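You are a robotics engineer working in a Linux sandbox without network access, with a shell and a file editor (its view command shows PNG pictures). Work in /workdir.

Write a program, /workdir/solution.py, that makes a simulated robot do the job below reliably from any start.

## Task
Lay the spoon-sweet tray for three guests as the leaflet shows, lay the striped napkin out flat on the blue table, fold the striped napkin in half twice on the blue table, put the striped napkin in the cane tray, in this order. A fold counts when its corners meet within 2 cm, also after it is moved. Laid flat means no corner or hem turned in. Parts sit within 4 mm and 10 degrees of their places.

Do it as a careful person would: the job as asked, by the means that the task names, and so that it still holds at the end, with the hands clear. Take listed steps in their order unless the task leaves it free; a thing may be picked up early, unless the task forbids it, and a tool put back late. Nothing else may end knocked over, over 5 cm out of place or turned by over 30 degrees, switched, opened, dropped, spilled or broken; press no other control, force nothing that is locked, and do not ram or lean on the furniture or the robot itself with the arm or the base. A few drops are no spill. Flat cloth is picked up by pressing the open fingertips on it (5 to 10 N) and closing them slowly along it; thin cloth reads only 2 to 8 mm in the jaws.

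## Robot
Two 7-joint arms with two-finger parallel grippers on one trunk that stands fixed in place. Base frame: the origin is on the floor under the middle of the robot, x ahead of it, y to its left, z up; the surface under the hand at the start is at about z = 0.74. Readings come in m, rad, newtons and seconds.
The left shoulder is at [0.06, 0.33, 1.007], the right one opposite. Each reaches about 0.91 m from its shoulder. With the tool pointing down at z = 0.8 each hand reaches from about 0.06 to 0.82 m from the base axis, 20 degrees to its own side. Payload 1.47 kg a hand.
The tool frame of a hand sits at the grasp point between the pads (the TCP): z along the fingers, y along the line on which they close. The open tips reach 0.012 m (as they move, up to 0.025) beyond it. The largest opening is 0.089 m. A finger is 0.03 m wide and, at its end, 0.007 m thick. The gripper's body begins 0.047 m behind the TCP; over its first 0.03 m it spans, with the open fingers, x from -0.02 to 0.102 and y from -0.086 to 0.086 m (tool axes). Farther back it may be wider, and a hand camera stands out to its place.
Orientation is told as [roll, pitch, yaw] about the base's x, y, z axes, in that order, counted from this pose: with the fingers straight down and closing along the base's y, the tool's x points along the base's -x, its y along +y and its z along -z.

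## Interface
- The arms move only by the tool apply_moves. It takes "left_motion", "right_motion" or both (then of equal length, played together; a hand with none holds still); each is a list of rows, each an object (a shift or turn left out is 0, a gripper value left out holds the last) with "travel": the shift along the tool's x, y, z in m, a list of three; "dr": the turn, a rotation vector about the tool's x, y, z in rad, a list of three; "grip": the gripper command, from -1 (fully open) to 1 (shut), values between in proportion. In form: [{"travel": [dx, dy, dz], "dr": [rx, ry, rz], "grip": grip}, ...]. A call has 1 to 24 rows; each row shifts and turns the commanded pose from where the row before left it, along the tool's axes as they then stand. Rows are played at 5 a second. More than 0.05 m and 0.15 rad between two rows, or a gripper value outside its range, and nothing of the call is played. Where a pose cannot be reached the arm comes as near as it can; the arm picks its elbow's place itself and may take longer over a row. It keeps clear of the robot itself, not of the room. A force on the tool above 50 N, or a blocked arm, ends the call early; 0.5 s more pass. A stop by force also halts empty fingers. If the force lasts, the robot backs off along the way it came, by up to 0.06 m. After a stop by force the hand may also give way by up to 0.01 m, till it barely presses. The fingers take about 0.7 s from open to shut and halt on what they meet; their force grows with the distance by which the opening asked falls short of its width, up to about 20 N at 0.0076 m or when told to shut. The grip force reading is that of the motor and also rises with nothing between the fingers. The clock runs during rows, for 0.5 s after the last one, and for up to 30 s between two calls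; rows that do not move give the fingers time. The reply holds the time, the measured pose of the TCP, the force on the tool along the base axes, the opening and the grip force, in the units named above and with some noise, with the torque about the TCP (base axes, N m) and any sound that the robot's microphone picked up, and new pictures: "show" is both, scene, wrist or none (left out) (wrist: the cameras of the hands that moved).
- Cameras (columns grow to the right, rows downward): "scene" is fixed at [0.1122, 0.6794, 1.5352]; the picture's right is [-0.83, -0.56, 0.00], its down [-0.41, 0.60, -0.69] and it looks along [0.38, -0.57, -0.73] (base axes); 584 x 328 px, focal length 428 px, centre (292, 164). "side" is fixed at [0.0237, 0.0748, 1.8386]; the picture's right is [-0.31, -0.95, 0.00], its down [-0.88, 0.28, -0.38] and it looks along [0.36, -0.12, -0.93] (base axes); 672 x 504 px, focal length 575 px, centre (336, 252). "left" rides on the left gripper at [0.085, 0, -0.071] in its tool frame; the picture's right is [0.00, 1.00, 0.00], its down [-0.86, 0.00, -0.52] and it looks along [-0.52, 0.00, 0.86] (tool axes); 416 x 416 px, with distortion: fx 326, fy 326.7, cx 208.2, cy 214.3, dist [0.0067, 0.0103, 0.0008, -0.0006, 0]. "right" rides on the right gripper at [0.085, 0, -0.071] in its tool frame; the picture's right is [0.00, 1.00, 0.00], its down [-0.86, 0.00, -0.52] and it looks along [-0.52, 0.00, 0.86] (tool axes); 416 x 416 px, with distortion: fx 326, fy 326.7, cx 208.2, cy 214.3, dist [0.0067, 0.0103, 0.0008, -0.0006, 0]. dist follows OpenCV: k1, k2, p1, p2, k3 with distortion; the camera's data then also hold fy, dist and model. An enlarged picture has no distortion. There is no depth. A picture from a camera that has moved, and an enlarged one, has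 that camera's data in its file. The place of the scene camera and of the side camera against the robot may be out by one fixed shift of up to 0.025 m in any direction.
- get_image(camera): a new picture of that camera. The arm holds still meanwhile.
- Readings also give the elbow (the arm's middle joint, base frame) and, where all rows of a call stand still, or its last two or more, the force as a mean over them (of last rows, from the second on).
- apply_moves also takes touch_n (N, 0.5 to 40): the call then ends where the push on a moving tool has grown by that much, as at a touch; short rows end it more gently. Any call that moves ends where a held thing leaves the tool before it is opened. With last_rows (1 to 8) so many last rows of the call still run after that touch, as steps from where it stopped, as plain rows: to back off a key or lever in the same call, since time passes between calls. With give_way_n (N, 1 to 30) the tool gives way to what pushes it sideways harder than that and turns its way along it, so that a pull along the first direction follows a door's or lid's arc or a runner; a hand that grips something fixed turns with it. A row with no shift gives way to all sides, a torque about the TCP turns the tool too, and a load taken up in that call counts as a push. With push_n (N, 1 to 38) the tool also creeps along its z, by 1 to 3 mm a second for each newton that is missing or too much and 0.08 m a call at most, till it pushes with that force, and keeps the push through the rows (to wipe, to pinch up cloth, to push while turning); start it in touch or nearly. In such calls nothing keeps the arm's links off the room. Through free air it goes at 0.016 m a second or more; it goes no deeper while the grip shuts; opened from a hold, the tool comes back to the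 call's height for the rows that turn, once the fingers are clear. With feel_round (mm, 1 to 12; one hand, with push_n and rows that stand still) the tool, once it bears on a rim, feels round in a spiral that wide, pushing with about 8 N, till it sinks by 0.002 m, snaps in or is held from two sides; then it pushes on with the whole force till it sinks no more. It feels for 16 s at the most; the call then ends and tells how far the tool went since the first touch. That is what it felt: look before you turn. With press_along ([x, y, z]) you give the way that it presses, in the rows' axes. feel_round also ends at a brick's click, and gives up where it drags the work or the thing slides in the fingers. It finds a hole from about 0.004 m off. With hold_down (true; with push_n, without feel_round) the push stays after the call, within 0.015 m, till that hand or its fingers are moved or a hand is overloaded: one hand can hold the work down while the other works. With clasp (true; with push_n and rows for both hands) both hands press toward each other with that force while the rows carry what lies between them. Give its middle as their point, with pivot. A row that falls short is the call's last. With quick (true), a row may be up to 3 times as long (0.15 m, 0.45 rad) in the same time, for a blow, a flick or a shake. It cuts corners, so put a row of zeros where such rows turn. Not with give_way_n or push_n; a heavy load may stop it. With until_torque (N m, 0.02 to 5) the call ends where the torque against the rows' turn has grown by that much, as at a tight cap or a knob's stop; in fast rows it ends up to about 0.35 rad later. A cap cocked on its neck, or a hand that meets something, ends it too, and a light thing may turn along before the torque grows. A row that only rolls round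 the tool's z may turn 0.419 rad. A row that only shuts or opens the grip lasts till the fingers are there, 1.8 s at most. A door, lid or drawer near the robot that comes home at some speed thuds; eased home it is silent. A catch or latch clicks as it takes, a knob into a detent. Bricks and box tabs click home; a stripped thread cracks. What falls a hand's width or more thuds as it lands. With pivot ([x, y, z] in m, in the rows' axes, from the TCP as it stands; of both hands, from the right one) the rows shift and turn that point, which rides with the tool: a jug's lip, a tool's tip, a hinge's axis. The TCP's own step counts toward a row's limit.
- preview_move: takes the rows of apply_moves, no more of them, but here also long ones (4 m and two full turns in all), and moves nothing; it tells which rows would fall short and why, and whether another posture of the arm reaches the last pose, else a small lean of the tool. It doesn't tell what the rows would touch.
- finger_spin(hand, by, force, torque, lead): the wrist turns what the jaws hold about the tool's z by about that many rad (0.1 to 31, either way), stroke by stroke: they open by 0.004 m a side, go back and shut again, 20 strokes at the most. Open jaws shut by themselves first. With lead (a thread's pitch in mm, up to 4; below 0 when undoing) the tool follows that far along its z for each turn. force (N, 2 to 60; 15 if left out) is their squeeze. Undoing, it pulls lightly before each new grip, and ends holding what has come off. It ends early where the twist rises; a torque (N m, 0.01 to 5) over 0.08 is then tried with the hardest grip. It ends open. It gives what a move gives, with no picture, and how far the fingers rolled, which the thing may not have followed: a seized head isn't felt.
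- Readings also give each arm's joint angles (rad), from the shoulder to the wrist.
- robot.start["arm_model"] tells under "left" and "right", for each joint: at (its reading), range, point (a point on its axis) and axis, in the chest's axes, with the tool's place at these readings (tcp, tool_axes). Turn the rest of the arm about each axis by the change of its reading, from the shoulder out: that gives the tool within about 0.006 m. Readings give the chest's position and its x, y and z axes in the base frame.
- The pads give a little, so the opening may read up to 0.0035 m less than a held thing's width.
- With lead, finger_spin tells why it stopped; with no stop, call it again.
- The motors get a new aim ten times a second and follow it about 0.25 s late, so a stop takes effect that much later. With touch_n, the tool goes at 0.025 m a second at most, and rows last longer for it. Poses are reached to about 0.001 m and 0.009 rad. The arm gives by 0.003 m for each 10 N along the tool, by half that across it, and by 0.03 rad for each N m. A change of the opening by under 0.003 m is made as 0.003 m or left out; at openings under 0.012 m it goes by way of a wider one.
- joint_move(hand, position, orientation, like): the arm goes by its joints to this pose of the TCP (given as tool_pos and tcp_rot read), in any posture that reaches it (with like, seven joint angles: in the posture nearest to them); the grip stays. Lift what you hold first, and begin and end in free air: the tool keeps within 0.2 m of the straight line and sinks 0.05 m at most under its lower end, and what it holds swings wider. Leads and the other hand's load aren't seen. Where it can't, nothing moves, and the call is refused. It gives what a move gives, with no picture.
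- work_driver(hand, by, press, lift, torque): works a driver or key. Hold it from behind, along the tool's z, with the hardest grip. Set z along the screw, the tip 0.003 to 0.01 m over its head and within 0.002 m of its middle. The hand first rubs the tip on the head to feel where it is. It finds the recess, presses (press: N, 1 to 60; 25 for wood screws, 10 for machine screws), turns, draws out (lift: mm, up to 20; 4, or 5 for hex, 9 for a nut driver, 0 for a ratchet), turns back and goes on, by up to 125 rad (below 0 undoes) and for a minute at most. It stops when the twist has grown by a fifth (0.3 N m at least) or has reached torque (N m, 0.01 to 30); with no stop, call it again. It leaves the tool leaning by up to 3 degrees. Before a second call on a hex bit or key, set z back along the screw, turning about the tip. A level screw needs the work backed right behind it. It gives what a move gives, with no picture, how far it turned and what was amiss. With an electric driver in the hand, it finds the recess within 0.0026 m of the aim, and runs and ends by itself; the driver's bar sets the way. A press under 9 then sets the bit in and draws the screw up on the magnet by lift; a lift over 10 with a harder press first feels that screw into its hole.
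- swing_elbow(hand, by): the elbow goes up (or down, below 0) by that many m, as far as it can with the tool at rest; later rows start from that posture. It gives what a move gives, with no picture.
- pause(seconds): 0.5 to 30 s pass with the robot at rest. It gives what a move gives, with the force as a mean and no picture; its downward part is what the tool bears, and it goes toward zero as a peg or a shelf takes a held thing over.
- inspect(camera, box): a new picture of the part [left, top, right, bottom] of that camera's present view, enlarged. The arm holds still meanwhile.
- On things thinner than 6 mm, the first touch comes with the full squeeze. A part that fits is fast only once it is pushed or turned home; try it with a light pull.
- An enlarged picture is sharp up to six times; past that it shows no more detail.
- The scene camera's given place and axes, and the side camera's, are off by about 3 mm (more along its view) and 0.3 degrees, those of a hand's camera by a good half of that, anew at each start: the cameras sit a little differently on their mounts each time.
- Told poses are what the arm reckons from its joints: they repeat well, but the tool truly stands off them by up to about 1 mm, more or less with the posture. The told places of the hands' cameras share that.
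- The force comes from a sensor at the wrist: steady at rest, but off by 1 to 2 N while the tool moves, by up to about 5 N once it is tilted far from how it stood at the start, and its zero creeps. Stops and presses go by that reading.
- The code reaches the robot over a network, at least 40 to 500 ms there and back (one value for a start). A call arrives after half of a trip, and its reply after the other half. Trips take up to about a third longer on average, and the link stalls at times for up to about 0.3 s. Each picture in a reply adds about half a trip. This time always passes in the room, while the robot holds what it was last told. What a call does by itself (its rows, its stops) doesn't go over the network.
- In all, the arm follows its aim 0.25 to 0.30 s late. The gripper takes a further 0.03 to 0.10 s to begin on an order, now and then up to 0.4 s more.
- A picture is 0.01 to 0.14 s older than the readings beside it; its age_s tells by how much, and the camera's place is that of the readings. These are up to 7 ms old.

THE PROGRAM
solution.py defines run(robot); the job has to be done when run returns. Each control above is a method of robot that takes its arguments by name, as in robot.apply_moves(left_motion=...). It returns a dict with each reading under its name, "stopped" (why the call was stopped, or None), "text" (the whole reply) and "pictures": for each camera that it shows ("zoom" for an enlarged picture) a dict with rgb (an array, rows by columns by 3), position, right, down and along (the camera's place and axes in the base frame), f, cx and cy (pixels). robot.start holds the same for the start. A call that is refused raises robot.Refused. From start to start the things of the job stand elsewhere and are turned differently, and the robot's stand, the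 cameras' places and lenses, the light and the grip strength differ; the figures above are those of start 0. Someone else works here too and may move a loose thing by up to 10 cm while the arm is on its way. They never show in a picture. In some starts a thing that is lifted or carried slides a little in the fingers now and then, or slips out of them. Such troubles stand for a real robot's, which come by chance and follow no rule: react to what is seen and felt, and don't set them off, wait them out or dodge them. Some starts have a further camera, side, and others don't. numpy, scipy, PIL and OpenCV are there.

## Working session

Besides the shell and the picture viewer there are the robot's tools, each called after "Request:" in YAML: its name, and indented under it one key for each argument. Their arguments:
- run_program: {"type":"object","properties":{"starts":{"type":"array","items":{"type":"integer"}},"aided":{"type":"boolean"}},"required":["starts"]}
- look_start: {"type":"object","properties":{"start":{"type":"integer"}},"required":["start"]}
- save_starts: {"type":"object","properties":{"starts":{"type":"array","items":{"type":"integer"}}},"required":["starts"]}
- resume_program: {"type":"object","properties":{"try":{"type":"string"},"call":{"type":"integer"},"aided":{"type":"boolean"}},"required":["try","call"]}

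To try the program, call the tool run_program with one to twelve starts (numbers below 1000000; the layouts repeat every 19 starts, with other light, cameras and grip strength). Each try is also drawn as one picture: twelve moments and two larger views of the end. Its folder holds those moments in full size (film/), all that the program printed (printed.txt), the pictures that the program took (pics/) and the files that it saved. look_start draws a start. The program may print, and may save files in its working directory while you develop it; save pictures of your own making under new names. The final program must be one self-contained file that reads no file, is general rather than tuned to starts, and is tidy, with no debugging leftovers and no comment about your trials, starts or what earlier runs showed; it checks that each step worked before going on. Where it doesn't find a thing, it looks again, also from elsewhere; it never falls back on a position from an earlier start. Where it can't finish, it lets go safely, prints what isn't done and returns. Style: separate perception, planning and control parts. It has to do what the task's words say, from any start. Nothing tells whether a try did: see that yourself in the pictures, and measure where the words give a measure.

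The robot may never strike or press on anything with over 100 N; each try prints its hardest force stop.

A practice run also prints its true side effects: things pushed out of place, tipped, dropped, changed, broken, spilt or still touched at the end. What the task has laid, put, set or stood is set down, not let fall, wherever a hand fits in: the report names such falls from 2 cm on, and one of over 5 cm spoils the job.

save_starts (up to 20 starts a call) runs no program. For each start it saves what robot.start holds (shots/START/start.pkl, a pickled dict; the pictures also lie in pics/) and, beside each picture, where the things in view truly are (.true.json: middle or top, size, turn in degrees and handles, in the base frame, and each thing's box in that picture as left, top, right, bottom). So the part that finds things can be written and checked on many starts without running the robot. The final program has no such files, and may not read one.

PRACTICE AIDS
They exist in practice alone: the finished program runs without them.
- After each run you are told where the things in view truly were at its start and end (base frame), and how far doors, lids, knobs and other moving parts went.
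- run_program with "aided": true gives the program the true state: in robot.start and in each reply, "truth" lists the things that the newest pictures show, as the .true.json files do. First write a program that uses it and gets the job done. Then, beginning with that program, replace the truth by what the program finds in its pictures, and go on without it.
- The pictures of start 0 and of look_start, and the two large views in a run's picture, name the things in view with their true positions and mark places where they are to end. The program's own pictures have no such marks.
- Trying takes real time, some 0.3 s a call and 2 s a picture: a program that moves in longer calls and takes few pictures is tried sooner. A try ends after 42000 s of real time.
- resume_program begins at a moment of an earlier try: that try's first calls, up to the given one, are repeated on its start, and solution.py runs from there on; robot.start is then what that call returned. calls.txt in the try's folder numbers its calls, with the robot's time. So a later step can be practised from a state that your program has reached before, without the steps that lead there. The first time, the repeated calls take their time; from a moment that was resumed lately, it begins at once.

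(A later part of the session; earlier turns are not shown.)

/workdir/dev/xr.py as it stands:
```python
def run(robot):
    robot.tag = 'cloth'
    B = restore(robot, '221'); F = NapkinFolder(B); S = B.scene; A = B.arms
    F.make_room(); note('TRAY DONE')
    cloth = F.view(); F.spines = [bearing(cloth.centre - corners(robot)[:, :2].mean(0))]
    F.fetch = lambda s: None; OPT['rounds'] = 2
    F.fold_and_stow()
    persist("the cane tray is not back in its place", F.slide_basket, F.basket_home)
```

```bash
cd /workdir; grep -v '^  #' runs/062_start221/log.txt | cut -c1-220 | tail -70; wc -l dev/p*.py dev/xl.py dev/xr.py dev/xj.py
```

```text
   refresh cane tray [ 0.4324 -0.4951] [ 0.0014 -0.004 ] 0.0024 1.0
   refresh cane tray [ 0.434  -0.4974] [ 0.0016 -0.0024] 0.0009 0.5862
   refresh cane tray [ 0.4346 -0.4941] [0.0005 0.0033] -0.0018 0.6724
   refresh cane tray [ 0.4308 -0.4889] [-0.0037  0.0052] -0.0012 0.6102
   refresh cane tray [ 0.428  -0.4929] [-0.0028 -0.004 ] 0.0034 0.9639
mount right [ 1.4082  1.9547 -3.0716  3.1664  3.0392  0.5134] 0.9773
SITE [ 0.48  -0.164] 0.35
   refresh cane tray [ 0.43   -0.4938] [-0.0004  0.0002] -0.0006 1.0
RIM 0.0048 [ 0.1596 -0.0162]
   refresh cane tray [ 0.5881 -0.5095] [-0.0013  0.0001] -0.0004 1.0
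TRAY DONE
SNAP view 25 share 0.53 box [142 280] d 5 T 0.51 [270, 2, 270, 7, 271, 269] z [4 4 2 1]
SNAP view 27 share 0.53 box [142 280] d 5 T 0.51 [270, 2, 270, 7, 271, 269] z [4 4 2 1]
FOLD Line(0.459 -0.112 y0.13 s0.123 h0.140) Line(0.477 -0.170 y0.00 s0.120 h0.008) 0.0157
UNWIND right [-1.025, -0.428, 0.033, 2.07, 0.005, 1.501, -0.058]
PINCH l2.6 0.0157 Style(opening=0.044, push=8, cover=1.0, inset=0.008, turn=0.0)
PINCH l2.6 r3.2 0.0157 Style(opening=0.044, push=8, cover=1.0, inset=0.008, turn=0.0) CLAMP right
LANDING edge
STAGE H 40 {'tips': [[0.2537, -0.1093, 0.88], [0.2548, -0.2297, 0.881]], 'C': [[0.236, -0.249, 0.781], [0.265, -0.247, 0.782], [0.266, -0.246, 0.774], [0.241, -0.24, 0.77]], 'w': [0.0026, 0.0032]}
UNWIND right [0.431, -0.578, -0.019, 2.293, -0.009, 1.08, -0.002]
SNAP view 48 share 0.28 box [142 147] d 9 T 0.26 [8, 12, 3, 14, 11, 15] z [4 1 1 2]
TURN right -0.4289 0.0147
SNAP view 58 share 0.23 box [141 144] d 6 T 0.26 [17, 13, 16, 14, 21, 21] z [ -6 -17 -22 -10]
OVERHANG 0.0433 [ 0.28  -0.545] [ 0.241  -0.5663] -0.0206
SNAP shut 63   31    3    1|  17    2   -4|  23    1   10|  27    3   13 E20 w3.5
SCOOP 3.5
   refresh cane tray [ 0.5872 -0.5055] [-0.0009  0.004 ] 0.0582 0.1042
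STOW P(0.5402 -0.5778 h0.0381 y2.53 l0.43,0.61) 0.0752
   refresh cane tray [ 0.5881 -0.5092] [-0.      0.0003] 0.0 1.0
SNAP stowed 72 (array([0.0528, 0.0686]), array([-0.0211, -0.0017]))
   refresh cane tray [ 0.5882 -0.5094] [ 0.0001 -0.0002] -0.0001 1.0
RIM 0.0048 [-0.1578  0.0153]
   refresh cane tray [ 0.4289 -0.4939] [-0.0014  0.0002] -0.0005 1.0
   168 dev/p1_geometry.py
   435 dev/p2_perception.py
   168 dev/p2b_napkin.py
   154 dev/p3_planning.py
   493 dev/p3b_napkin.py
   209 dev/p4_control.py
   217 dev/p5_tray.py
   398 dev/p6_napkin.py
    12 dev/p9_run.py
     7 dev/pk.py
    38 dev/xl.py
     8 dev/xr.py
    40 dev/xj.py
  2347 total
```

```bash
cd /workdir; cat dev/p6_napkin.py
```

```text
OPT = dict(edge=True, rounds=22, run=0.02, dip=0.008, wipe=5, gap=0.0016, again=False, press=6, pace=0.08, extra=0.016, prop=0.045, clamp=0.026)


class NapkinFolder:
    """Spreads the napkin, folds it twice and lays it in the cane tray."""

    def __init__(self, bench):
        self.bench, self.arms, self.scene = bench, bench.arms, bench.scene
        self.site = self.pivot = self.basket_home = self.doubted = None
        self.shunned, self.wiped, self.spines = [], [], []
        self.last_share, self.may_turn, self.stalls, self.nearly_flat, self.vain_wipes = None, True, 0, 0, 0

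    def tidy_away(self):
        self.make_room()
        try:
            self.fold_and_stow()
        finally:
            persist("the cane tray is not back in its place", self.slide_basket, self.basket_home)

    def fold_and_stow(self):
        """Goes on from each shape that looks right, and back to spreading from any other."""
        for _ in range(OPT['rounds']):
            cloth, folds = self.view(), len(self.spines)
            try:
                if not cloth.lies_folded(folds, 0.002 * (folds == 0 and self.nearly_flat > 12)):
                    self.spines = []
                    self.flatten(cloth)
                elif folds == 1 and abs(wrap(self.spines[0] - np.pi / 2)) > 0.4:
                    self.turn(cloth, wrap(np.pi / 2 - self.spines[0]), folding_place(self.site))
                elif folds < 2:
                    self.fold(cloth, folds)
                elif OPT['again']:
                    self.nearly_flat = 0
                    self.stow(cloth)
                    note('ALL DONE')
                    self.fetch(stripes_in(self.find_basket(), self.scene))
                else:
                    return self.stow(cloth)
            except Setback as setback:
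                note('SETBACK', setback)
                continue
        raise Trouble("the napkin is not " + ("laid flat and folded", "folded twice", "in the cane tray")[len(self.spines)])

    def make_room(self):
        """Chooses where the napkin is to lie, and slides the cane tray away from there for the time being."""
        bench, scene = self.bench, self.scene
        bench.take_turn("right")
        bench.calibrate("right", scene.basket)
        others = [solid for solid in scene.solids() if solid is not scene.basket]
        self.site, self.basket_home = plan_site(scene.table, others), scene.basket.xy.copy()
        note('SITE', self.site.xy, self.site.yaw)
        self.pivot = plan_pivot(self.site, others)
        aside = scene.basket.xy + plan_shift(scene.basket, self.site, self.pivot, scene.table, others)
        persist("the cane tray is in the napkin's way", self.slide_basket, aside)

    def find_basket(self):
        bench, scene = self.bench, self.scene
        bench.take_turn("right")
        bench.travel("right", overview_pose("right", scene.basket.xy, 0.33), MAX_OPENING)
        view = bench.look("right")
        if not scene.refresh(view, scene.basket):
            bench.survey()
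            raise Setback("the cane tray is not where it was")
        return view

    def slide_basket(self, goal):
        arms, bench, basket = self.arms, self.bench, self.scene.basket
        for _ in range(3):
            self.find_basket()
            basket = self.scene.basket
            shift = goal - basket.xy
            if np.linalg.norm(shift) < 0.012:
                return
            grasp = rim_grasp(basket, shift, [solid for solid in self.scene.solids() if solid is not basket])
            bench.travel("right", grasp.at_height(0.08), 0.022)
            arms.go("right", grasp.at_height(0.055))
            if arms.go("right", grasp, touch_n=5) == "done":
                arms.set_opening(["right"], 0.0, rows=4)
                note('RIM', arms.opening("right"), shift)
                if arms.opening("right") > 0.003:
                    arms.go("right", arms.pose("right").moved(shift), speed=0.1)
                    basket.xy = basket.xy + arms.pose("right").xy - grasp.xy
                arms.set_opening(["right"], 0.016)
            arms.go("right", arms.pose("right").at_height(0.09))
        raise Setback("it does not follow the hand")

    def view(self):
        """Looks down on the napkin, from other places again until all of it is in the picture."""
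        bench, scene = self.bench, self.scene
        for turn in (0.0, 0.0, 0.7, -0.7, 0.0):
            bench.take_turn("right")
            bench.travel("right", overview_pose("right", scene.napkin, 0.46, turn), MAX_OPENING)
            self.arms.unwind("right")
            cloth = Cloth([bench.look("right")], Grid.around(scene.napkin, 0.3, 0.001), scene)
            if cloth.found:
                scene.napkin = cloth.centre
            else:
                bench.survey()
            if cloth.whole:
                note('CLOTH', cloth, self.arms.robot.n)
                return cloth
        raise Trouble("the napkin is not to be seen in full")

    def touch_down(self, hand):
        """Lowers the fingertips until they touch close over the table."""
        for _ in range(3):
            self.arms.go(hand, self.arms.pose(hand).at_height(0.015), speed=0.02, touch_n=2)
            if self.arms.pose(hand).height < TIP_LENGTH + 0.007:
                break

    def work_jaws(self, shifts, opening, push, rows):
        """Opens or shuts jaws that press on the table, while the hands shift over it."""
        arms = self.arms
        for hand in shifts:
            self.touch_down(hand)
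        ramps = {hand: np.linspace(grip_command(arms.opening(hand)), grip_command(opening), rows + 1)[1:] for hand in shifts}
        steps = {hand: [*(shift @ arms.pose(hand).R[:2, :2] / rows).tolist(), 0.0] for hand, shift in shifts.items()}
        arms.play({hand: [STILL] * int(push / 5 + 1) + [{"grip": float(grip), "travel": steps[hand]} for grip in ramp]
                   for hand, ramp in ramps.items()}, push_n=push)

    def come_over(self, cloth, poses, opening):
        """Brings the hands close over poses on the cloth, if it still lies as it was seen."""
        hands = sorted(poses, reverse=True)
        for hand in hands:
            self.bench.travel(hand, poses[hand].at_height(0.13 if reach_margin(hand, poses[hand]) > 0.02 else 0.075), opening)
        if cloth and not cloth.same_as(self.doubted) and not cloth.agrees_with(self.bench.look(hands[0]), self.scene):
            self.doubted = cloth
            raise Setback("it was moved")
        self.doubted = None
        self.arms.follow({hand: [poses[hand].at_height(0.042)] for hand in hands}, speed=0.12)

    def pinch_up(self, cloth, carry, thickness=0.0006):
        """Pinches the cloth where a carry begins."""
        arms, hands, style = self.arms, list(carry.pinches), next(iter(carry.pinches.values())).style
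        self.come_over(cloth, {hand: carry.start_pose(hand) for hand in hands}, style.opening)
        self.work_jaws({hand: pinch.shift for hand, pinch in carry.pinches.items()}, 0.0, style.push, round(style.opening / 0.005))
        if arms.readings["stopped"]:
            arms.set_opening(hands, 0.0, rows=3, push_n=style.push)
        note('PINCH', *['%s%.1f' % (hand[0], 1000 * arms.opening(hand)) for hand in hands], carry.margin, style)
        if min(arms.opening(hand) for hand in hands) < thickness:
            self.undo_pinches(carry)
            raise Setback("the jaws missed it")

    def undo_pinches(self, carry, wider=0.0):
        """Opens the jaws on the table, so that the cloth between the fingers lies flat again."""
        opening = next(iter(carry.pinches.values())).style.opening
        shifts = {hand: -turn2(self.arms.pose(hand).yaw - carry.start_pose(hand).yaw) @ pinch.shift * (1 + wider / opening)
                  for hand, pinch in carry.pinches.items()}
        self.work_jaws(shifts, opening + wider, 3, 7)
        self.rise(shifts)

    def rise(self, hands):
        self.arms.follow({hand: [self.arms.pose(hand).moved(up=0.07)] for hand in hands}, speed=0.15)

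    def trace(self, carry, lines, speed=0.15):
        """Takes the hands along lines, also on from where a call ended early."""
        ways = carry.poses(lines)
        lead = next(iter(ways))
        while ways[lead]:
            outcome = self.arms.follow(ways, speed)
            if outcome in ("done", "blocked"):
                break
            note('TRACE', outcome)
            nearest = np.argmin([dist(pose.p, self.arms.pose(lead).p) for pose in ways[lead]])
            ways = {hand: way[max(nearest, 1):] for hand, way in ways.items()}

    def stretch(self, carry):
        """Draws the hands apart until the hem between them is taut, and gives the span at which it just is not."""
        arms = self.arms
        arms.follow(carry.poses(carry.down[:1]), speed=0.012, touch_n=2)
        tips = [arms.pose(hand).p + TIP_LENGTH * arms.pose(hand).R[:, 2] for hand in HANDS]
        taut = (arms.force("right") - arms.force("left")) @ unit(tips[0] - tips[1]) / 2
        note('SPAN', carry.up[-1].span, dist(*tips), taut)
        return dist(*tips) - 0.003 - 0.001 * np.clip(taut, 0, 10)

    def flatten(self, cloth):
        """Wipes over a flaw in a napkin that is nearly flat, for as long as that helps. A flaw that outlasts
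        wiping and spreading is tucked under, so the napkin is turned over. Any other napkin is spread."""
        flaw, solids = cloth.flaw(), self.scene.solids()
        if cloth.share > 0.94 and cloth.has_size(0, slack=0.012) and DEEPEST_FLAWS[0] <= flaw.depth < 0.04:
            self.nearly_flat += 1
            wipe = plan_wipe(flaw, solids)
            if wipe.margin > 0 and all(dist(flaw.xy, old.xy) > 0.04 or flaw.depth < old.depth - 0.0025 for old in self.wiped):
                return self.wipe(cloth, flaw, wipe)
            self.vain_wipes += 1
            flip = self.vain_wipes > (flaw.depth < 0.011) and plan_flip(cloth, flaw, self.site, solids)
            if flip and flip.margin > -0.002:
                return self.flip(cloth, flip)
        self.spread(cloth)

    def flip(self, cloth, carry):
        """Lays the napkin with its free hem upside down, for the next spreading to take it by that hem."""
        note('FLIP', carry.down[-1], carry.margin)
        self.pinch_up(cloth, carry)
        self.trace(carry, carry.up + carry.down)
        self.undo_pinches(carry)
        self.scene.napkin, self.shunned, self.wiped = self.site.xy, [carry.down[2].end(hand) for hand in HANDS], []
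        self.last_share, self.vain_wipes, self.may_turn = 0.4, 0, False

    def wipe(self, cloth, flaw, wipe):
        arms, hand = self.arms, wipe.hand
        note('WIPE', hand, flaw, wipe.margin)
        self.bench.take_turn(hand)
        self.come_over(cloth, {hand: wipe.poses[0]}, WIPE_OPENINGS[0])
        self.touch_down(hand)
        rows = [dict(row_between(a, b), grip=grip_command(opening))
                for a, b, opening in zip(wipe.poses, wipe.poses[1:], WIPE_OPENINGS[1:])]
        arms.play({hand: [STILL] * 4 + rows}, push_n=OPT['wipe'])
        self.rise([hand])
        self.wiped.append(flaw)

    def iron(self, cloth):
        """Wipes outward over the open corners of a fold, which tend to curl up as they land."""
        for corner in cloth.open_corners(self.spines):
            wipe = plan_wipe(corner, self.scene.solids())
            if wipe.margin > 0:
                self.wipe(cloth, corner, wipe)
        self.wiped = []

    def slide(self, cloth, stops):
        """Presses on the napkin and takes it through stops, each a place and the turn up to there."""
        arms, (goal, turn) = self.arms, stops[-1]
        stroke = plan_sliding([(cloth.centre, 0.0), *stops], self.scene.table, self.scene.solids())
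        note('TURN', stroke.hand, turn, stroke.margin)
        if stroke.margin < -0.005:
            return
        self.bench.take_turn(stroke.hand)
        self.come_over(cloth, {stroke.hand: stroke.poses[0]}, PRESS_OPENING)
        self.touch_down(stroke.hand)
        arms.play({stroke.hand: [STILL] * 3}, push_n=4)
        height = arms.pose(stroke.hand).height
        arms.go(stroke.hand, *(pose.at_height(height) for pose in stroke.poses[1:]), speed=0.08, push_n=4)
        self.rise([stroke.hand])
        self.shunned = [goal + turn2(turn) @ (spot - cloth.centre) for spot in self.shunned]
        self.scene.napkin, self.spines = goal, [spine + turn for spine in self.spines]

    def turn(self, cloth, angle, goal):
        self.slide(cloth, [*turning_at(self.pivot, angle), (goal, angle)])

    def spread(self, cloth):
        """Lays the napkin out by two of its tips, or else by one. Where that brings no gain, the pinch is varied."""
        first = self.last_share is None
        self.shunned, self.wiped = self.shunned + [flaw.xy for flaw in self.wiped[-1:]], []
        self.stalls = 0 if first or cloth.share > min(self.last_share + 0.06, 0.85) else self.stalls + 1
        self.last_share = cloth.share
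        style, carry = OTHER_STYLES[(self.stalls - 1) % len(OTHER_STYLES)] if self.stalls else PLAIN, None
        if not first and self.stalls % 4 != 3:
            carry, turn = choose_spreading(cloth, self.shunned, style, self.site, self.scene.table, self.scene.solids())
            turning = turn and (not carry or self.may_turn and cloth.share < 0.94)
            self.may_turn = not turning
            if turning:
                self.turn(cloth, turn, self.site.xy)
                cloth = self.view()
                carry, _ = choose_spreading(cloth, self.shunned, style, self.site, self.scene.table, self.scene.solids())
        if carry:
            self.pinch_up(cloth, carry)
            self.shunned = [carry.down[-1].end(hand) for hand in HANDS]
            self.trace(carry, carry.up, 0.18)
            span = self.stretch(carry)
            self.trace(carry, [replace(line, span=span) for line in carry.down])
        else:
            tip = max(cloth.tips(), key=lambda tip: min(tip.turn, 1.0) + 2 * tip.likeness * (not first) - 8 * dist(tip.xy, (0.2, 0.0)))
            carry = plan_tug(cloth, tip, style, 0.3 if self.stalls > 1 or cloth.share < 0.3 else 0.0, self.site, self.scene.solids())
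            note('TUG', tip, carry.down[0], carry.margin)
            self.pinch_up(cloth, carry)
            self.shunned = []
            self.trace(carry, carry.up + carry.down, 0.15)
        self.undo_pinches(carry, OPT['extra'])
        self.scene.napkin = self.site.xy

    def fold(self, cloth, folds):
        carry = plan_fold(cloth, folds, self.site, self.scene.table, self.scene.solids())
        if carry.margin < -0.008:
            if folds:
                self.turn(cloth, wrap(np.pi / 2 - self.spines[0]), folding_place(self.site))
            else:
                self.turn(cloth, wrap(self.site.yaw - cloth.box().yaw, np.pi / 2), self.site.xy)
            raise Setback("it lay out of reach")
        note('FOLD', carry.up[0], carry.down[-1], carry.margin)
        (self.crease if folds else self.pinch_up)(cloth, carry)
        self.trace(carry, carry.up + carry.down, 0.12)
        self.release(carry)

    def crease(self, cloth, carry):
        """A pinch on the table is sure of both layers only at the first fold's spine. So one hand lifts a ridge
        there, and the other one clamps that ridge at the open side."""
        arms = self.arms
        loose, bound = sorted(HANDS, key=lambda hand: carry.pinches[hand].xy @ heading(self.spines[0]))
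        prop, clamp = plan_ridge(carry, bound, loose)
        self.bench.take_turn(bound)
        self.pinch_up(cloth, replace(carry, pinches={bound: carry.pinches[bound]}), 0.0012)
        arms.go(bound, prop, speed=0.05)
        self.bench.travel(loose, clamp.at_height(0.125), CLAMP_OPENING)
        arms.go(loose, clamp, speed=0.08)
        arms.set_opening([loose], 0.0, rows=8)
        note('PINCH', *['%s%.1f' % (h[0], 1000 * arms.opening(h)) for h in HANDS], carry.margin, FOLD_STYLES[1], 'CLAMP', loose)
        if min(map(arms.opening, HANDS)) < 0.0012:
            arms.set_opening([loose], CLAMP_OPENING)
            self.rise([loose])
            arms.go(bound, carry.start_pose(bound).moved(up=0.006), speed=0.05)
            self.undo_pinches(replace(carry, pinches={bound: carry.pinches[bound]}))
            raise Setback("the jaws missed it")
        span = dist(*(pose.p + 0.012 * pose.R[:, 2] for pose in map(arms.pose, HANDS)))
        carry.up, carry.down = ([replace(line, span=span) for line in lines] for lines in (carry.up, carry.down))

    def release(self, carry):
        """Draws the leaning fingers off the spine of a fold."""
        arms = self.arms
        arms.set_opening(HANDS, 0.012 + max(map(arms.opening, HANDS)), rows=3)
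        arms.follow({hand: [pose.at(pose.p - 0.035 * pose.R[:, 2]), pose.at(pose.p - 0.05 * pose.R[:, 2] + 0.06 * UP)]
                     for hand, pose in zip(HANDS, map(arms.pose, HANDS))}, speed=0.1)
        arms.set_opening(HANDS, 0.04)
        self.spines = [spine + carry.down[-1].yaw - carry.up[0].yaw for spine in self.spines]
        self.spines.append(carry.down[-1].yaw)
        self.scene.napkin = carry.down[-1].middle - 0.05 * heading(self.spines[-1])
        self.shunned, self.wiped, self.last_share, self.vain_wipes = [], [], 1.0, 0

    def stow(self, cloth):
        self.scoop(self.push_out(cloth))
        self.lay_in_basket()
        stripes = stripes_in(self.find_basket(), self.scene)
        note('SNAP stowed', self.arms.robot.n, stripes and (stripes.kind.half, self.scene.basket.inward(stripes.xy)))
        if not lies_stowed(stripes, self.scene.basket):
            self.fetch(stripes)
            raise Setback("it does not lie folded in the cane tray")

    def push_out(self, cloth):
        """Slides the folded napkin until its open corner juts out, and gives the point of the table's edge under that."""
        table, stops = self.scene.table, way_out(self.scene.table)
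        ahead, edge = heading(SCOOP_YAW), scooping_place(table)
        for _ in range(4):
            diagonal = cloth.diagonal(self.spines[0] + wrap(self.spines[1] - self.spines[0]) / 2)
            box, turn = cloth.box(), wrap(SCOOP_YAW - diagonal)
            corner = box.xy - np.hypot(*box.kind.half) * heading(diagonal)
            if dist(box.xy, stops[-1]) > 0.2:
                self.slide(cloth, [(xy, turn) for xy in stops if xy[1] < box.xy[1] or xy is stops[-1]])
            else:
                seen = edge - (edge_error(cloth.view, table, edge), 0.0)
                overhang = (seen[0] - corner[0]) / ahead[0]
                note('OVERHANG', overhang, seen, corner, turn)
                if abs(overhang - OVERHANG) < 0.006 and abs(turn) < 0.2 and dist(corner + overhang * ahead, edge) < 0.025:
                    return corner + overhang * ahead
                self.slide(cloth, [(seen + (np.hypot(*box.kind.half) - OVERHANG) * ahead + cloth.centre - box.xy, turn)])
            cloth = self.view()
            if not SHORTEST_SIDES[2, 0] / 2 < min(cloth.box().kind.half) <= max(cloth.box().kind.half) < LONGEST_SIDES[2, 1] / 2:
                break
        self.slide(cloth, [(xy, 0.0) for xy in stops[1::-1]] + [(folding_place(self.site), 0.0)])
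        raise Setback("it does not lie ready at the table's edge")

    def scoop(self, edge):
        """Takes the four layers by their faces at the open corner, so that the corners stay together."""
        arms, way = self.arms, plan_scoop(edge)
        poses = [scoop_pose(point, SCOOP_YAW, SCOOP_LEAN, SCOOP_OPENING) for point in way]
        self.bench.travel("right", poses[0], SCOOP_OPENING)
        arms.go("right", *poses[1:3], speed=0.08)
        arms.go("right", *poses[3:], speed=0.03)
        self.work_upper_finger(0.0, 9)
        note('SCOOP %.1f' % (1000 * arms.opening("right")))
        if arms.opening("right") < 0.0015:
            self.let_go_of_corner()
            raise Setback("the jaws missed its corner")
        arms.go("right", *plan_hoisting(way[-1], HANGING_DIAGONAL), speed=0.1)

    def work_upper_finger(self, opening, rows):
        """Opens or shuts the right hand's leaning jaws with the lower fingertip staying where it is."""
        arms = self.arms
        openings = np.linspace(arms.opening("right"), opening, rows + 1)
        tips = np.array([(0.0, width / 2, tip_length(width)) for width in openings])
        arms.play({"right": [{"travel": (before - after).tolist(), "grip": grip_command(width)}
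                             for before, after, width in zip(tips, tips[1:], openings[1:])] + [STILL] * 2})

    def let_go_of_corner(self):
        self.work_upper_finger(0.018, 3)
        pose = self.arms.pose("right")
        self.arms.go("right", *(pose.moved(-back * unit(pose.lean), up) for back, up in ((0.022, 0.012), (0.05, 0.03), (0.06, 0.08))), speed=0.06)

    def lay_in_basket(self):
        arms, scene = self.arms, self.scene
        yaw = bearing(scene.basket.xy - SHOULDER["right"][:2]) + 1.3
        arms.go("right", viewing_pose(lifted(scene.basket.xy, 0), 0.38, yaw, CAMERA_PITCH), speed=0.12)
        pose = arms.pose("right")
        hanging = Thing(Kind("napkin", (0.1, 0.025), 0.0, HANGING_DIAGONAL + 0.03), pose.xy, pose.yaw, pose.height - HANGING_DIAGONAL - 0.03)
        scene.refresh(self.bench.look("right"), scene.basket, [hanging], least_shift=0.004)
        stroke = plan_stowing(HANGING_DIAGONAL, scene.basket, [solid for solid in scene.solids() if solid is not scene.basket])
        note('STOW', stroke.poses[-1], stroke.margin)
        arms.go("right", stroke.poses[0].at_height(max(stroke.poses[0].height, pose.height)), *stroke.poses, speed=0.1)
        self.let_go_of_corner()

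    def fetch(self, stripes):
        """Takes the napkin back to its site, if it lies on the cane tray."""
        self.spines = []
        if stripes:
            carry = plan_fetching(stripes, self.scene.basket, self.site, self.scene.solids())
            self.pinch_up(None, carry)
            self.trace(carry, carry.up + carry.down)
            self.undo_pinches(carry)
```

```bash
cd /workdir; cat dev/p1_geometry.py dev/p2b_napkin.py
```

```text
"""Lays the spoon-sweet tray, then spreads, folds and stows the striped napkin."""
import copy
import itertools
from dataclasses import dataclass, field, replace

import cv2
import numpy as np
from scipy import ndimage, optimize
from scipy.spatial.transform import Rotation

# ======================================================================================
# Geometry
# ======================================================================================

TABLE_Z = 0.74
HANDS = ("left", "right")
SIDE = {"left": 1, "right": -1}
SHOULDER = {"left": np.array([0.06, 0.33, 1.007]), "right": np.array([0.06, -0.33, 1.007])}
STAND_FRONT, STAND_END = 0.162, -0.465
TOOL_DOWN = np.diag([-1.0, 1.0, -1.0])
CAMERA_AT = np.array([0.085, 0.0, -0.071])
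CAMERA_PITCH = 0.543
MAX_OPENING = 0.0887
UP = np.array([0.0, 0.0, 1.0])


class Trouble(Exception):
    """A step that cannot be completed."""


def wrap(angle, period=2 * np.pi):
    return (angle + period / 2) % period - period / 2


def unit(v):
    v = np.asarray(v, float)
    return v / max(np.linalg.norm(v), 1e-12)


def heading(angle):
    return np.array([np.cos(angle), np.sin(angle)])


def bearing(v):
    return float(np.arctan2(v[1], v[0]))


def turn2(angle):
    c, s = np.cos(angle), np.sin(angle)
    return np.array([[c, -s], [s, c]])


def dist(a, b):
    return float(np.linalg.norm(np.asarray(a, float) - np.asarray(b, float)))


def patch(xs, ys):
    return np.array(list(itertools.product(np.atleast_1d(xs), np.atleast_1d(ys))))


def lifted(xy, height):
    """Table points raised to a height over the table top."""
    xy = np.asarray(xy, float)[..., :2]
    z = np.broadcast_to(TABLE_Z + np.asarray(height, float), xy.shape[:-1])
    return np.concatenate([xy, z[..., None]], -1)


def rotation(vector):
    return cv2.Rodrigues(np.asarray(vector, float))[0]


class Pose:
    """A tool pose: place, turn about the vertical, and the way the fingers lean from straight down."""

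    def __init__(self, p, yaw=0.0, lean=(0.0, 0.0)):
        self.p, self.yaw, self.lean = np.array(p, float), float(yaw), np.array(lean, float)
        self.R = rotation([self.lean[1], -self.lean[0], 0.0]) @ rotation([0.0, 0.0, self.yaw]) @ TOOL_DOWN

    @staticmethod
    def from_axes(p, R, near_yaw):
        z = R[:, 2]
        lean = unit(z[:2]) * np.arctan2(np.hypot(z[0], z[1]), -z[2])
        upright = rotation([lean[1], -lean[0], 0.0]).T @ R @ TOOL_DOWN
        return Pose(p, near_yaw + wrap(bearing(upright[:, 0]) - near_yaw), lean)

    @property
    def xy(self):
        return self.p[:2]

    @property
    def height(self):
        return self.p[2] - TABLE_Z

    def at(self, p):
        return Pose(p, self.yaw, self.lean)

    def moved(self, xy=(0.0, 0.0), up=0.0):
        return self.at(self.p + [xy[0], xy[1], up])

    def at_height(self, height):
        return self.at(lifted(self.p, height))

    def mix(self, other, t):
        return Pose(self.p + (other.p - self.p) * t, self.yaw + (other.yaw - self.yaw) * t,
                    self.lean + (other.lean - self.lean) * t)


def arm_links(hand, pose):
    """With the elbow up: the wrist's place from the shoulder, and the ways of the forearm and of the link after it."""
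    z = pose.R[:, 2]
    flange = pose.p - 0.247 * z - SHOULDER[hand]
    out = unit([flange[0], flange[1], 0.0])
    link = unit(out - (out @ z) * z)
    for _ in range(4):
        wrist = flange - 0.076 * link
        span = np.linalg.norm(wrist)
        ahead = wrist / span
        upward = unit(UP - ahead[2] * ahead)
        dip = np.arccos(np.clip((0.3512 ** 2 + span ** 2 - 0.2977 ** 2) / (2 * 0.3512 * span), -1, 1)) + 0.2225
        forearm = np.cos(dip) * ahead - np.sin(dip) * upward
        link = unit(forearm - (forearm @ z) * z)
    return wrist, forearm, link


def arm_posture(hand, pose):
    """The distance from shoulder to wrist, the wrist's bend, and the tool's turn on the wrist."""
    wrist, forearm, link = arm_links(hand, pose)
    bend = np.arccos(np.clip(forearm @ pose.R[:, 2], -1, 1)) * np.sign(link[:2] @ wrist[:2])
    turn = np.arctan2(link @ -pose.R[:, 1], link @ -pose.R[:, 0]) % (2 * np.pi)
    return np.linalg.norm(wrist), bend, turn


def arms_apart(poses):
    """The room between the two arms, from the shoulders to the hands' cameras."""
    points, radii = [], np.array([0.115, 0.1, 0.09] + [0.055] * 7 + [0.05, 0.045, 0.025])
    for hand in HANDS:
        pose, (wrist, forearm, _) = poses[hand], arm_links(hand, poses[hand])
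        points.append(np.vstack([SHOULDER[hand] + np.outer((0.0, 0.33, 0.66), wrist - 0.28 * forearm),
                                 SHOULDER[hand] + wrist - np.outer((0.28, 0.21, 0.14, 0.07, 0.0), forearm),
                                 pose.p - np.outer((0.247, 0.18, 0.12, 0.07), pose.R[:, 2]), pose.p + pose.R @ CAMERA_AT]))
    return (np.linalg.norm(points[0][:, None] - points[1], axis=-1) - radii[:, None] - radii).min()


def reach_margin(hand, pose):
    """Positive where the arm takes the pose with room to spare; roughly in metres."""
    span, bend, turn = arm_posture(hand, pose)
    return min(0.638 - span, span - 0.165, 0.1 * (bend - 0.2), 0.1 * (np.pi - 0.2 - abs(turn - np.pi)))


def wound(hand, pose):
    """The same pose, with its yaw counted on the branch that the wrist's last joint can follow."""
    ahead = bearing(pose.p - 0.2 * pose.R[:, 2] - SHOULDER[hand])
    near = ahead + arm_posture(hand, pose)[2]
    return Pose(pose.p, near + wrap(pose.yaw - near), pose.lean)


def viewing_pose(target, distance, yaw, slant, row=0.0):
    """The tool pose whose camera sees a point from that distance, `slant` off the vertical toward `yaw`,
    `row` rad above the picture's middle."""
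    pose = Pose([0, 0, 0], yaw, heading(yaw) * (slant + row - CAMERA_PITCH))
    sight = np.append(heading(yaw) * np.sin(slant), -np.cos(slant))
    return pose.at(np.asarray(target, float) - distance * sight - pose.R @ CAMERA_AT)


def tip_length(opening):
    """How far the fingertips reach beyond the TCP."""
    return float(np.interp(opening, [0.0, 0.02, 0.04, 0.05, 0.062, 0.075, MAX_OPENING],
                           [0.0248, 0.025, 0.024, 0.0228, 0.0208, 0.0175, 0.012]))


NAPKIN_SIDE = 0.27
NAPKIN = Kind("napkin", (NAPKIN_SIDE / 2, NAPKIN_SIDE / 2), 0.0, 0.002, period=np.pi / 2)
SHORTEST_SIDES = np.array([(0.264, 0.264), (0.122, 0.255), (0.12, 0.12)])
LONGEST_SIDES = np.array([(0.29, 0.29), (0.15, 0.292), (0.152, 0.158)])
DEEPEST_FLAWS = (0.0068, 0.016, 0.016)
STRIPE_FROM_HEM = {True: 0.0445, False: 0.032}
REDNESS = np.array([1.0, -1.0, 0.0])


def is_cloth(colour):
    return colour @ WARMTH > 0.3


@dataclass
class Tip:
    """A place where the napkin's outline juts out: the way it points, the angle that the outline turns by,
    and how much it looks like one of the napkin's own corners."""
    xy: np.ndarray
    outward: np.ndarray
    turn: float
    likeness: float


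@dataclass
class Flaw:
    """A place on the napkin's proper outline, and how far inside of it the cloth ends."""
    xy: np.ndarray
    outward: np.ndarray
    depth: float


class Cloth:
    """The napkin as views from above show it: the patch of warm colour on the table that has the most red in it."""

    def __init__(self, views, grid, scene):
        self.grid, self.view = grid, views[0]
        in_picture = colour_field(views, grid, 0.001, lambda colour: 1) > 0
        views = [view.without(scene.solids()) for view in views]
        warm = colour_field(views, grid, 0.001, is_cloth) * (scene.table.gap(grid.xy) < -0.002)
        self.red = colour_field(views, grid, 0.001, lambda colour: np.clip((colour @ REDNESS - 0.5) / 0.4, 0, 1))
        labels, count = ndimage.label(ndimage.binary_opening(warm > 0.5, iterations=2))
        reds = ndimage.sum_labels(self.red, labels, np.arange(1, count + 2))
        self.mask = ndimage.binary_fill_holes(labels == reds.argmax() + 1)
        self.share = self.mask.sum() * (grid.cell / NAPKIN_SIDE) ** 2
        self.found = self.share > 0.08
        self.whole = self.found and in_picture[ndimage.binary_dilation(self.mask, iterations=3)].all()
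        self.inside = (ndimage.distance_transform_edt(self.mask) - ndimage.distance_transform_edt(~self.mask)) * grid.cell
        if self.found:
            self.centre = grid.xy[self.mask].mean(0)
            self.outline = grid.xy[self.mask & ~ndimage.binary_erosion(self.mask)]

    def box(self):
        return box_round(self.outline)

    def corners(self):
        """The outline's four outermost points, counterclockwise."""
        ways = heading(self.box().yaw + (np.arange(4) + 0.5) * np.pi / 2)
        return self.outline[(self.outline @ ways).argmax(0)]

    def tips(self):
        """The places that stay outermost over a wide range of directions, counterclockwise."""
        ways = heading(np.arange(120) * np.pi / 60)
        outermost, tips = self.outline[(self.outline @ ways).argmax(0)], []
        close = np.linalg.norm(outermost[:, None] - outermost, axis=-1) < 0.008
        while close.sum(1).max() >= 8:
            group = close[close.sum(1).argmax()].copy()
            outward = unit(ways[:, group].sum(1))
            xy = self.outline[(self.outline @ outward).argmax()]
            tips.append(Tip(xy, outward, group.sum() * np.pi / 60, self.corner_likeness(xy)))
            close[group] = close[:, group] = False
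        return sorted(tips, key=lambda tip: bearing(tip.outward))

    def corner_likeness(self, xy):
        """How well two hems at a right angle, with the first stripe at its proper distance, fit at a point."""
        spots = xy + patch((-0.002, 0, 0.002), (-0.002, 0, 0.002))
        angles, short, best = np.arange(0, 2 * np.pi, 0.06), np.linspace(0.003, 0.024, 6), 0.0
        cloth, red = self.mask.astype(np.float32), self.red
        for red_hem, mirror in itertools.product((True, False), (1, -1)):
            stripe = STRIPE_FROM_HEM[red_hem]
            long = np.linspace(0.003, stripe + 0.005, 10)
            tests = [(1 - cloth, patch(short - 0.004, (-0.003, -0.007))), (1 - cloth, patch((-0.003, -0.007), long - 0.004)),
                     (cloth, patch(short, 0.002)), (cloth, patch(0.002, long)),
                     (cloth - red, patch(short[:4], np.linspace(0.008, stripe - 0.01, 4))),
                     (red, patch(short[:4], (stripe - 0.003, stripe + 0.003))),
                     (0.3 + 0.7 * red if red_hem else 1 - red, patch(short, 0.0015))]
            axes = np.stack([heading(angles).T, mirror * heading(angles + np.pi / 2).T], 1)
            shares = [self.grid.read(layer, spots[:, None, None] + points @ axes).mean(-1) for layer, points in tests]
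            best = max(best, np.prod(shares, 0).max())
        return best

    def frame(self):
        """The points where straight lines along the four sides meet."""
        corners, lines = self.corners(), []
        for a, b in zip(corners, np.roll(corners, -1, 0)):
            along, across = ((self.outline - a) @ turn2(bearing(b - a))).T
            on_side = (np.abs(along - dist(a, b) / 2) < 0.43 * dist(a, b) + 0.002) & (np.abs(across) < 0.05)
            along, across = np.append(along[on_side], (0, 1e-3 + dist(a, b))), np.append(across[on_side], (0, 0))
            slope, offset = 0.0, np.median(across)
            for _ in range(6):
                slope, offset = np.polyfit(along, across, 1, w=1 / np.hypot(1, (across - slope * along - offset) / 0.002))
            normal = turn2(bearing(b - a)) @ (-slope, 1)
            lines.append((*normal, normal @ a + offset))
        pairs = [np.array([lines[k - 1], lines[k]]) for k in range(4)]
        return np.array([np.linalg.lstsq(pair[:, :2], pair[:, 2], rcond=None)[0] for pair in pairs])

    def flaw(self):
        """The place where the napkin falls shortest of its frame."""
        frame = self.frame()
        spots = np.vstack(np.linspace(frame, np.roll(frame, 1, 0), 40))
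        worst = spots[self.grid.read(self.inside, spots).argmin()]
        ranges = np.linalg.norm(self.outline - worst, axis=1)
        near = self.outline[ranges < 1.15 * ranges.min() + 1e-4].mean(0)
        return Flaw(worst, unit(unit(worst - near) + unit(worst - self.centre)), -self.grid.read(self.inside, worst))

    def open_corners(self, spines):
        """The corners of the frame that lie on none of the spines, which face in the given ways."""
        frame = self.frame()
        return [Flaw(xy, unit(unit(xy - frame[k - 1]) + unit(xy - frame[k - 3])), 0.0) for k, xy in enumerate(frame)
                if all((xy - self.centre) @ heading(spine) < 0 for spine in spines)]

    def diagonal(self, about):
        """The way of the diagonal that runs nearest to a given way."""
        return about + wrap(self.box().yaw + np.pi / 4 - about, np.pi / 2)

    def has_size(self, folds, slack=0.0):
        """Whether the sides are as long as those of the napkin folded so many times."""
        framed, outer = (np.sort(np.linalg.norm(four - np.roll(four, 1, 0), axis=1)) for four in (self.frame(), self.corners()))
        return ((framed > SHORTEST_SIDES[folds].repeat(2) - slack).all()
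                and (np.maximum(framed, outer) < LONGEST_SIDES[folds].repeat(2) + slack).all())

    def lies_folded(self, folds, slack=0.0):
        """Whether the outline is that of the napkin folded so many times, with no corner or hem turned in."""
        return self.has_size(folds, slack) and self.flaw().depth < DEEPEST_FLAWS[folds] + slack

    def same_as(self, other):
        return other is not None and np.abs(other.grid.read(other.inside, self.outline)).mean() < 0.004

    def agrees_with(self, view, scene):
        """Whether a closer view still shows the napkin's edge where it was."""
        colour, seen = view.without(scene.solids()).sample(lifted(self.grid.xy, 0.001))
        band = seen & (np.abs(np.abs(self.inside) - 0.012) < 0.005) & (scene.table.gap(self.grid.xy) < -0.005)
        return band.sum() < 300 or (is_cloth(colour) == self.mask)[band].mean() > (0.85 if self.share > 0.9 else 0.72)


def edge_error(view, table, near):
    """How much farther out than it is thought to be a view shows the table's edge round a point of it."""
    grid = Grid.around(near, 0.16, 0.001)
    top = ndimage.binary_opening(colour_field([view], grid, 0.0, is_table) > 0.5, iterations=2)
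    gap = table.gap(grid.xy)
    outermost = np.where(top & (gap < 0.015), gap, -1.0).max(0)
    found = outermost[(outermost > -0.012) & (table.gap(grid.xy[-1]) < -0.02)]
    return float(np.median(found)) if len(found) > 30 else 0.0


def stripes_in(view, scene):
    """The smallest rectangle round the napkin's stripes near the cane tray, or None if none lie in that tray."""
    grid = Grid.around(scene.basket.xy, 0.16, 0.001)
    view = view.without([solid for solid in scene.solids() if solid is not scene.basket])
    red = grid.xy[ndimage.binary_opening(colour_field([view], grid, 0.01, lambda colour: colour @ REDNESS > 1.0) > 0.5, iterations=2)]
    if (scene.basket.gap(red) < -0.01).sum() > 200:
        return box_round(red)


def lies_stowed(stripes, basket):
    return (stripes is not None and basket.gap(stripes.corners()).max() < 0.0
            and 0.045 < min(stripes.kind.half) and abs(max(stripes.kind.half) - NAPKIN_SIDE / 4) < 0.011)
```

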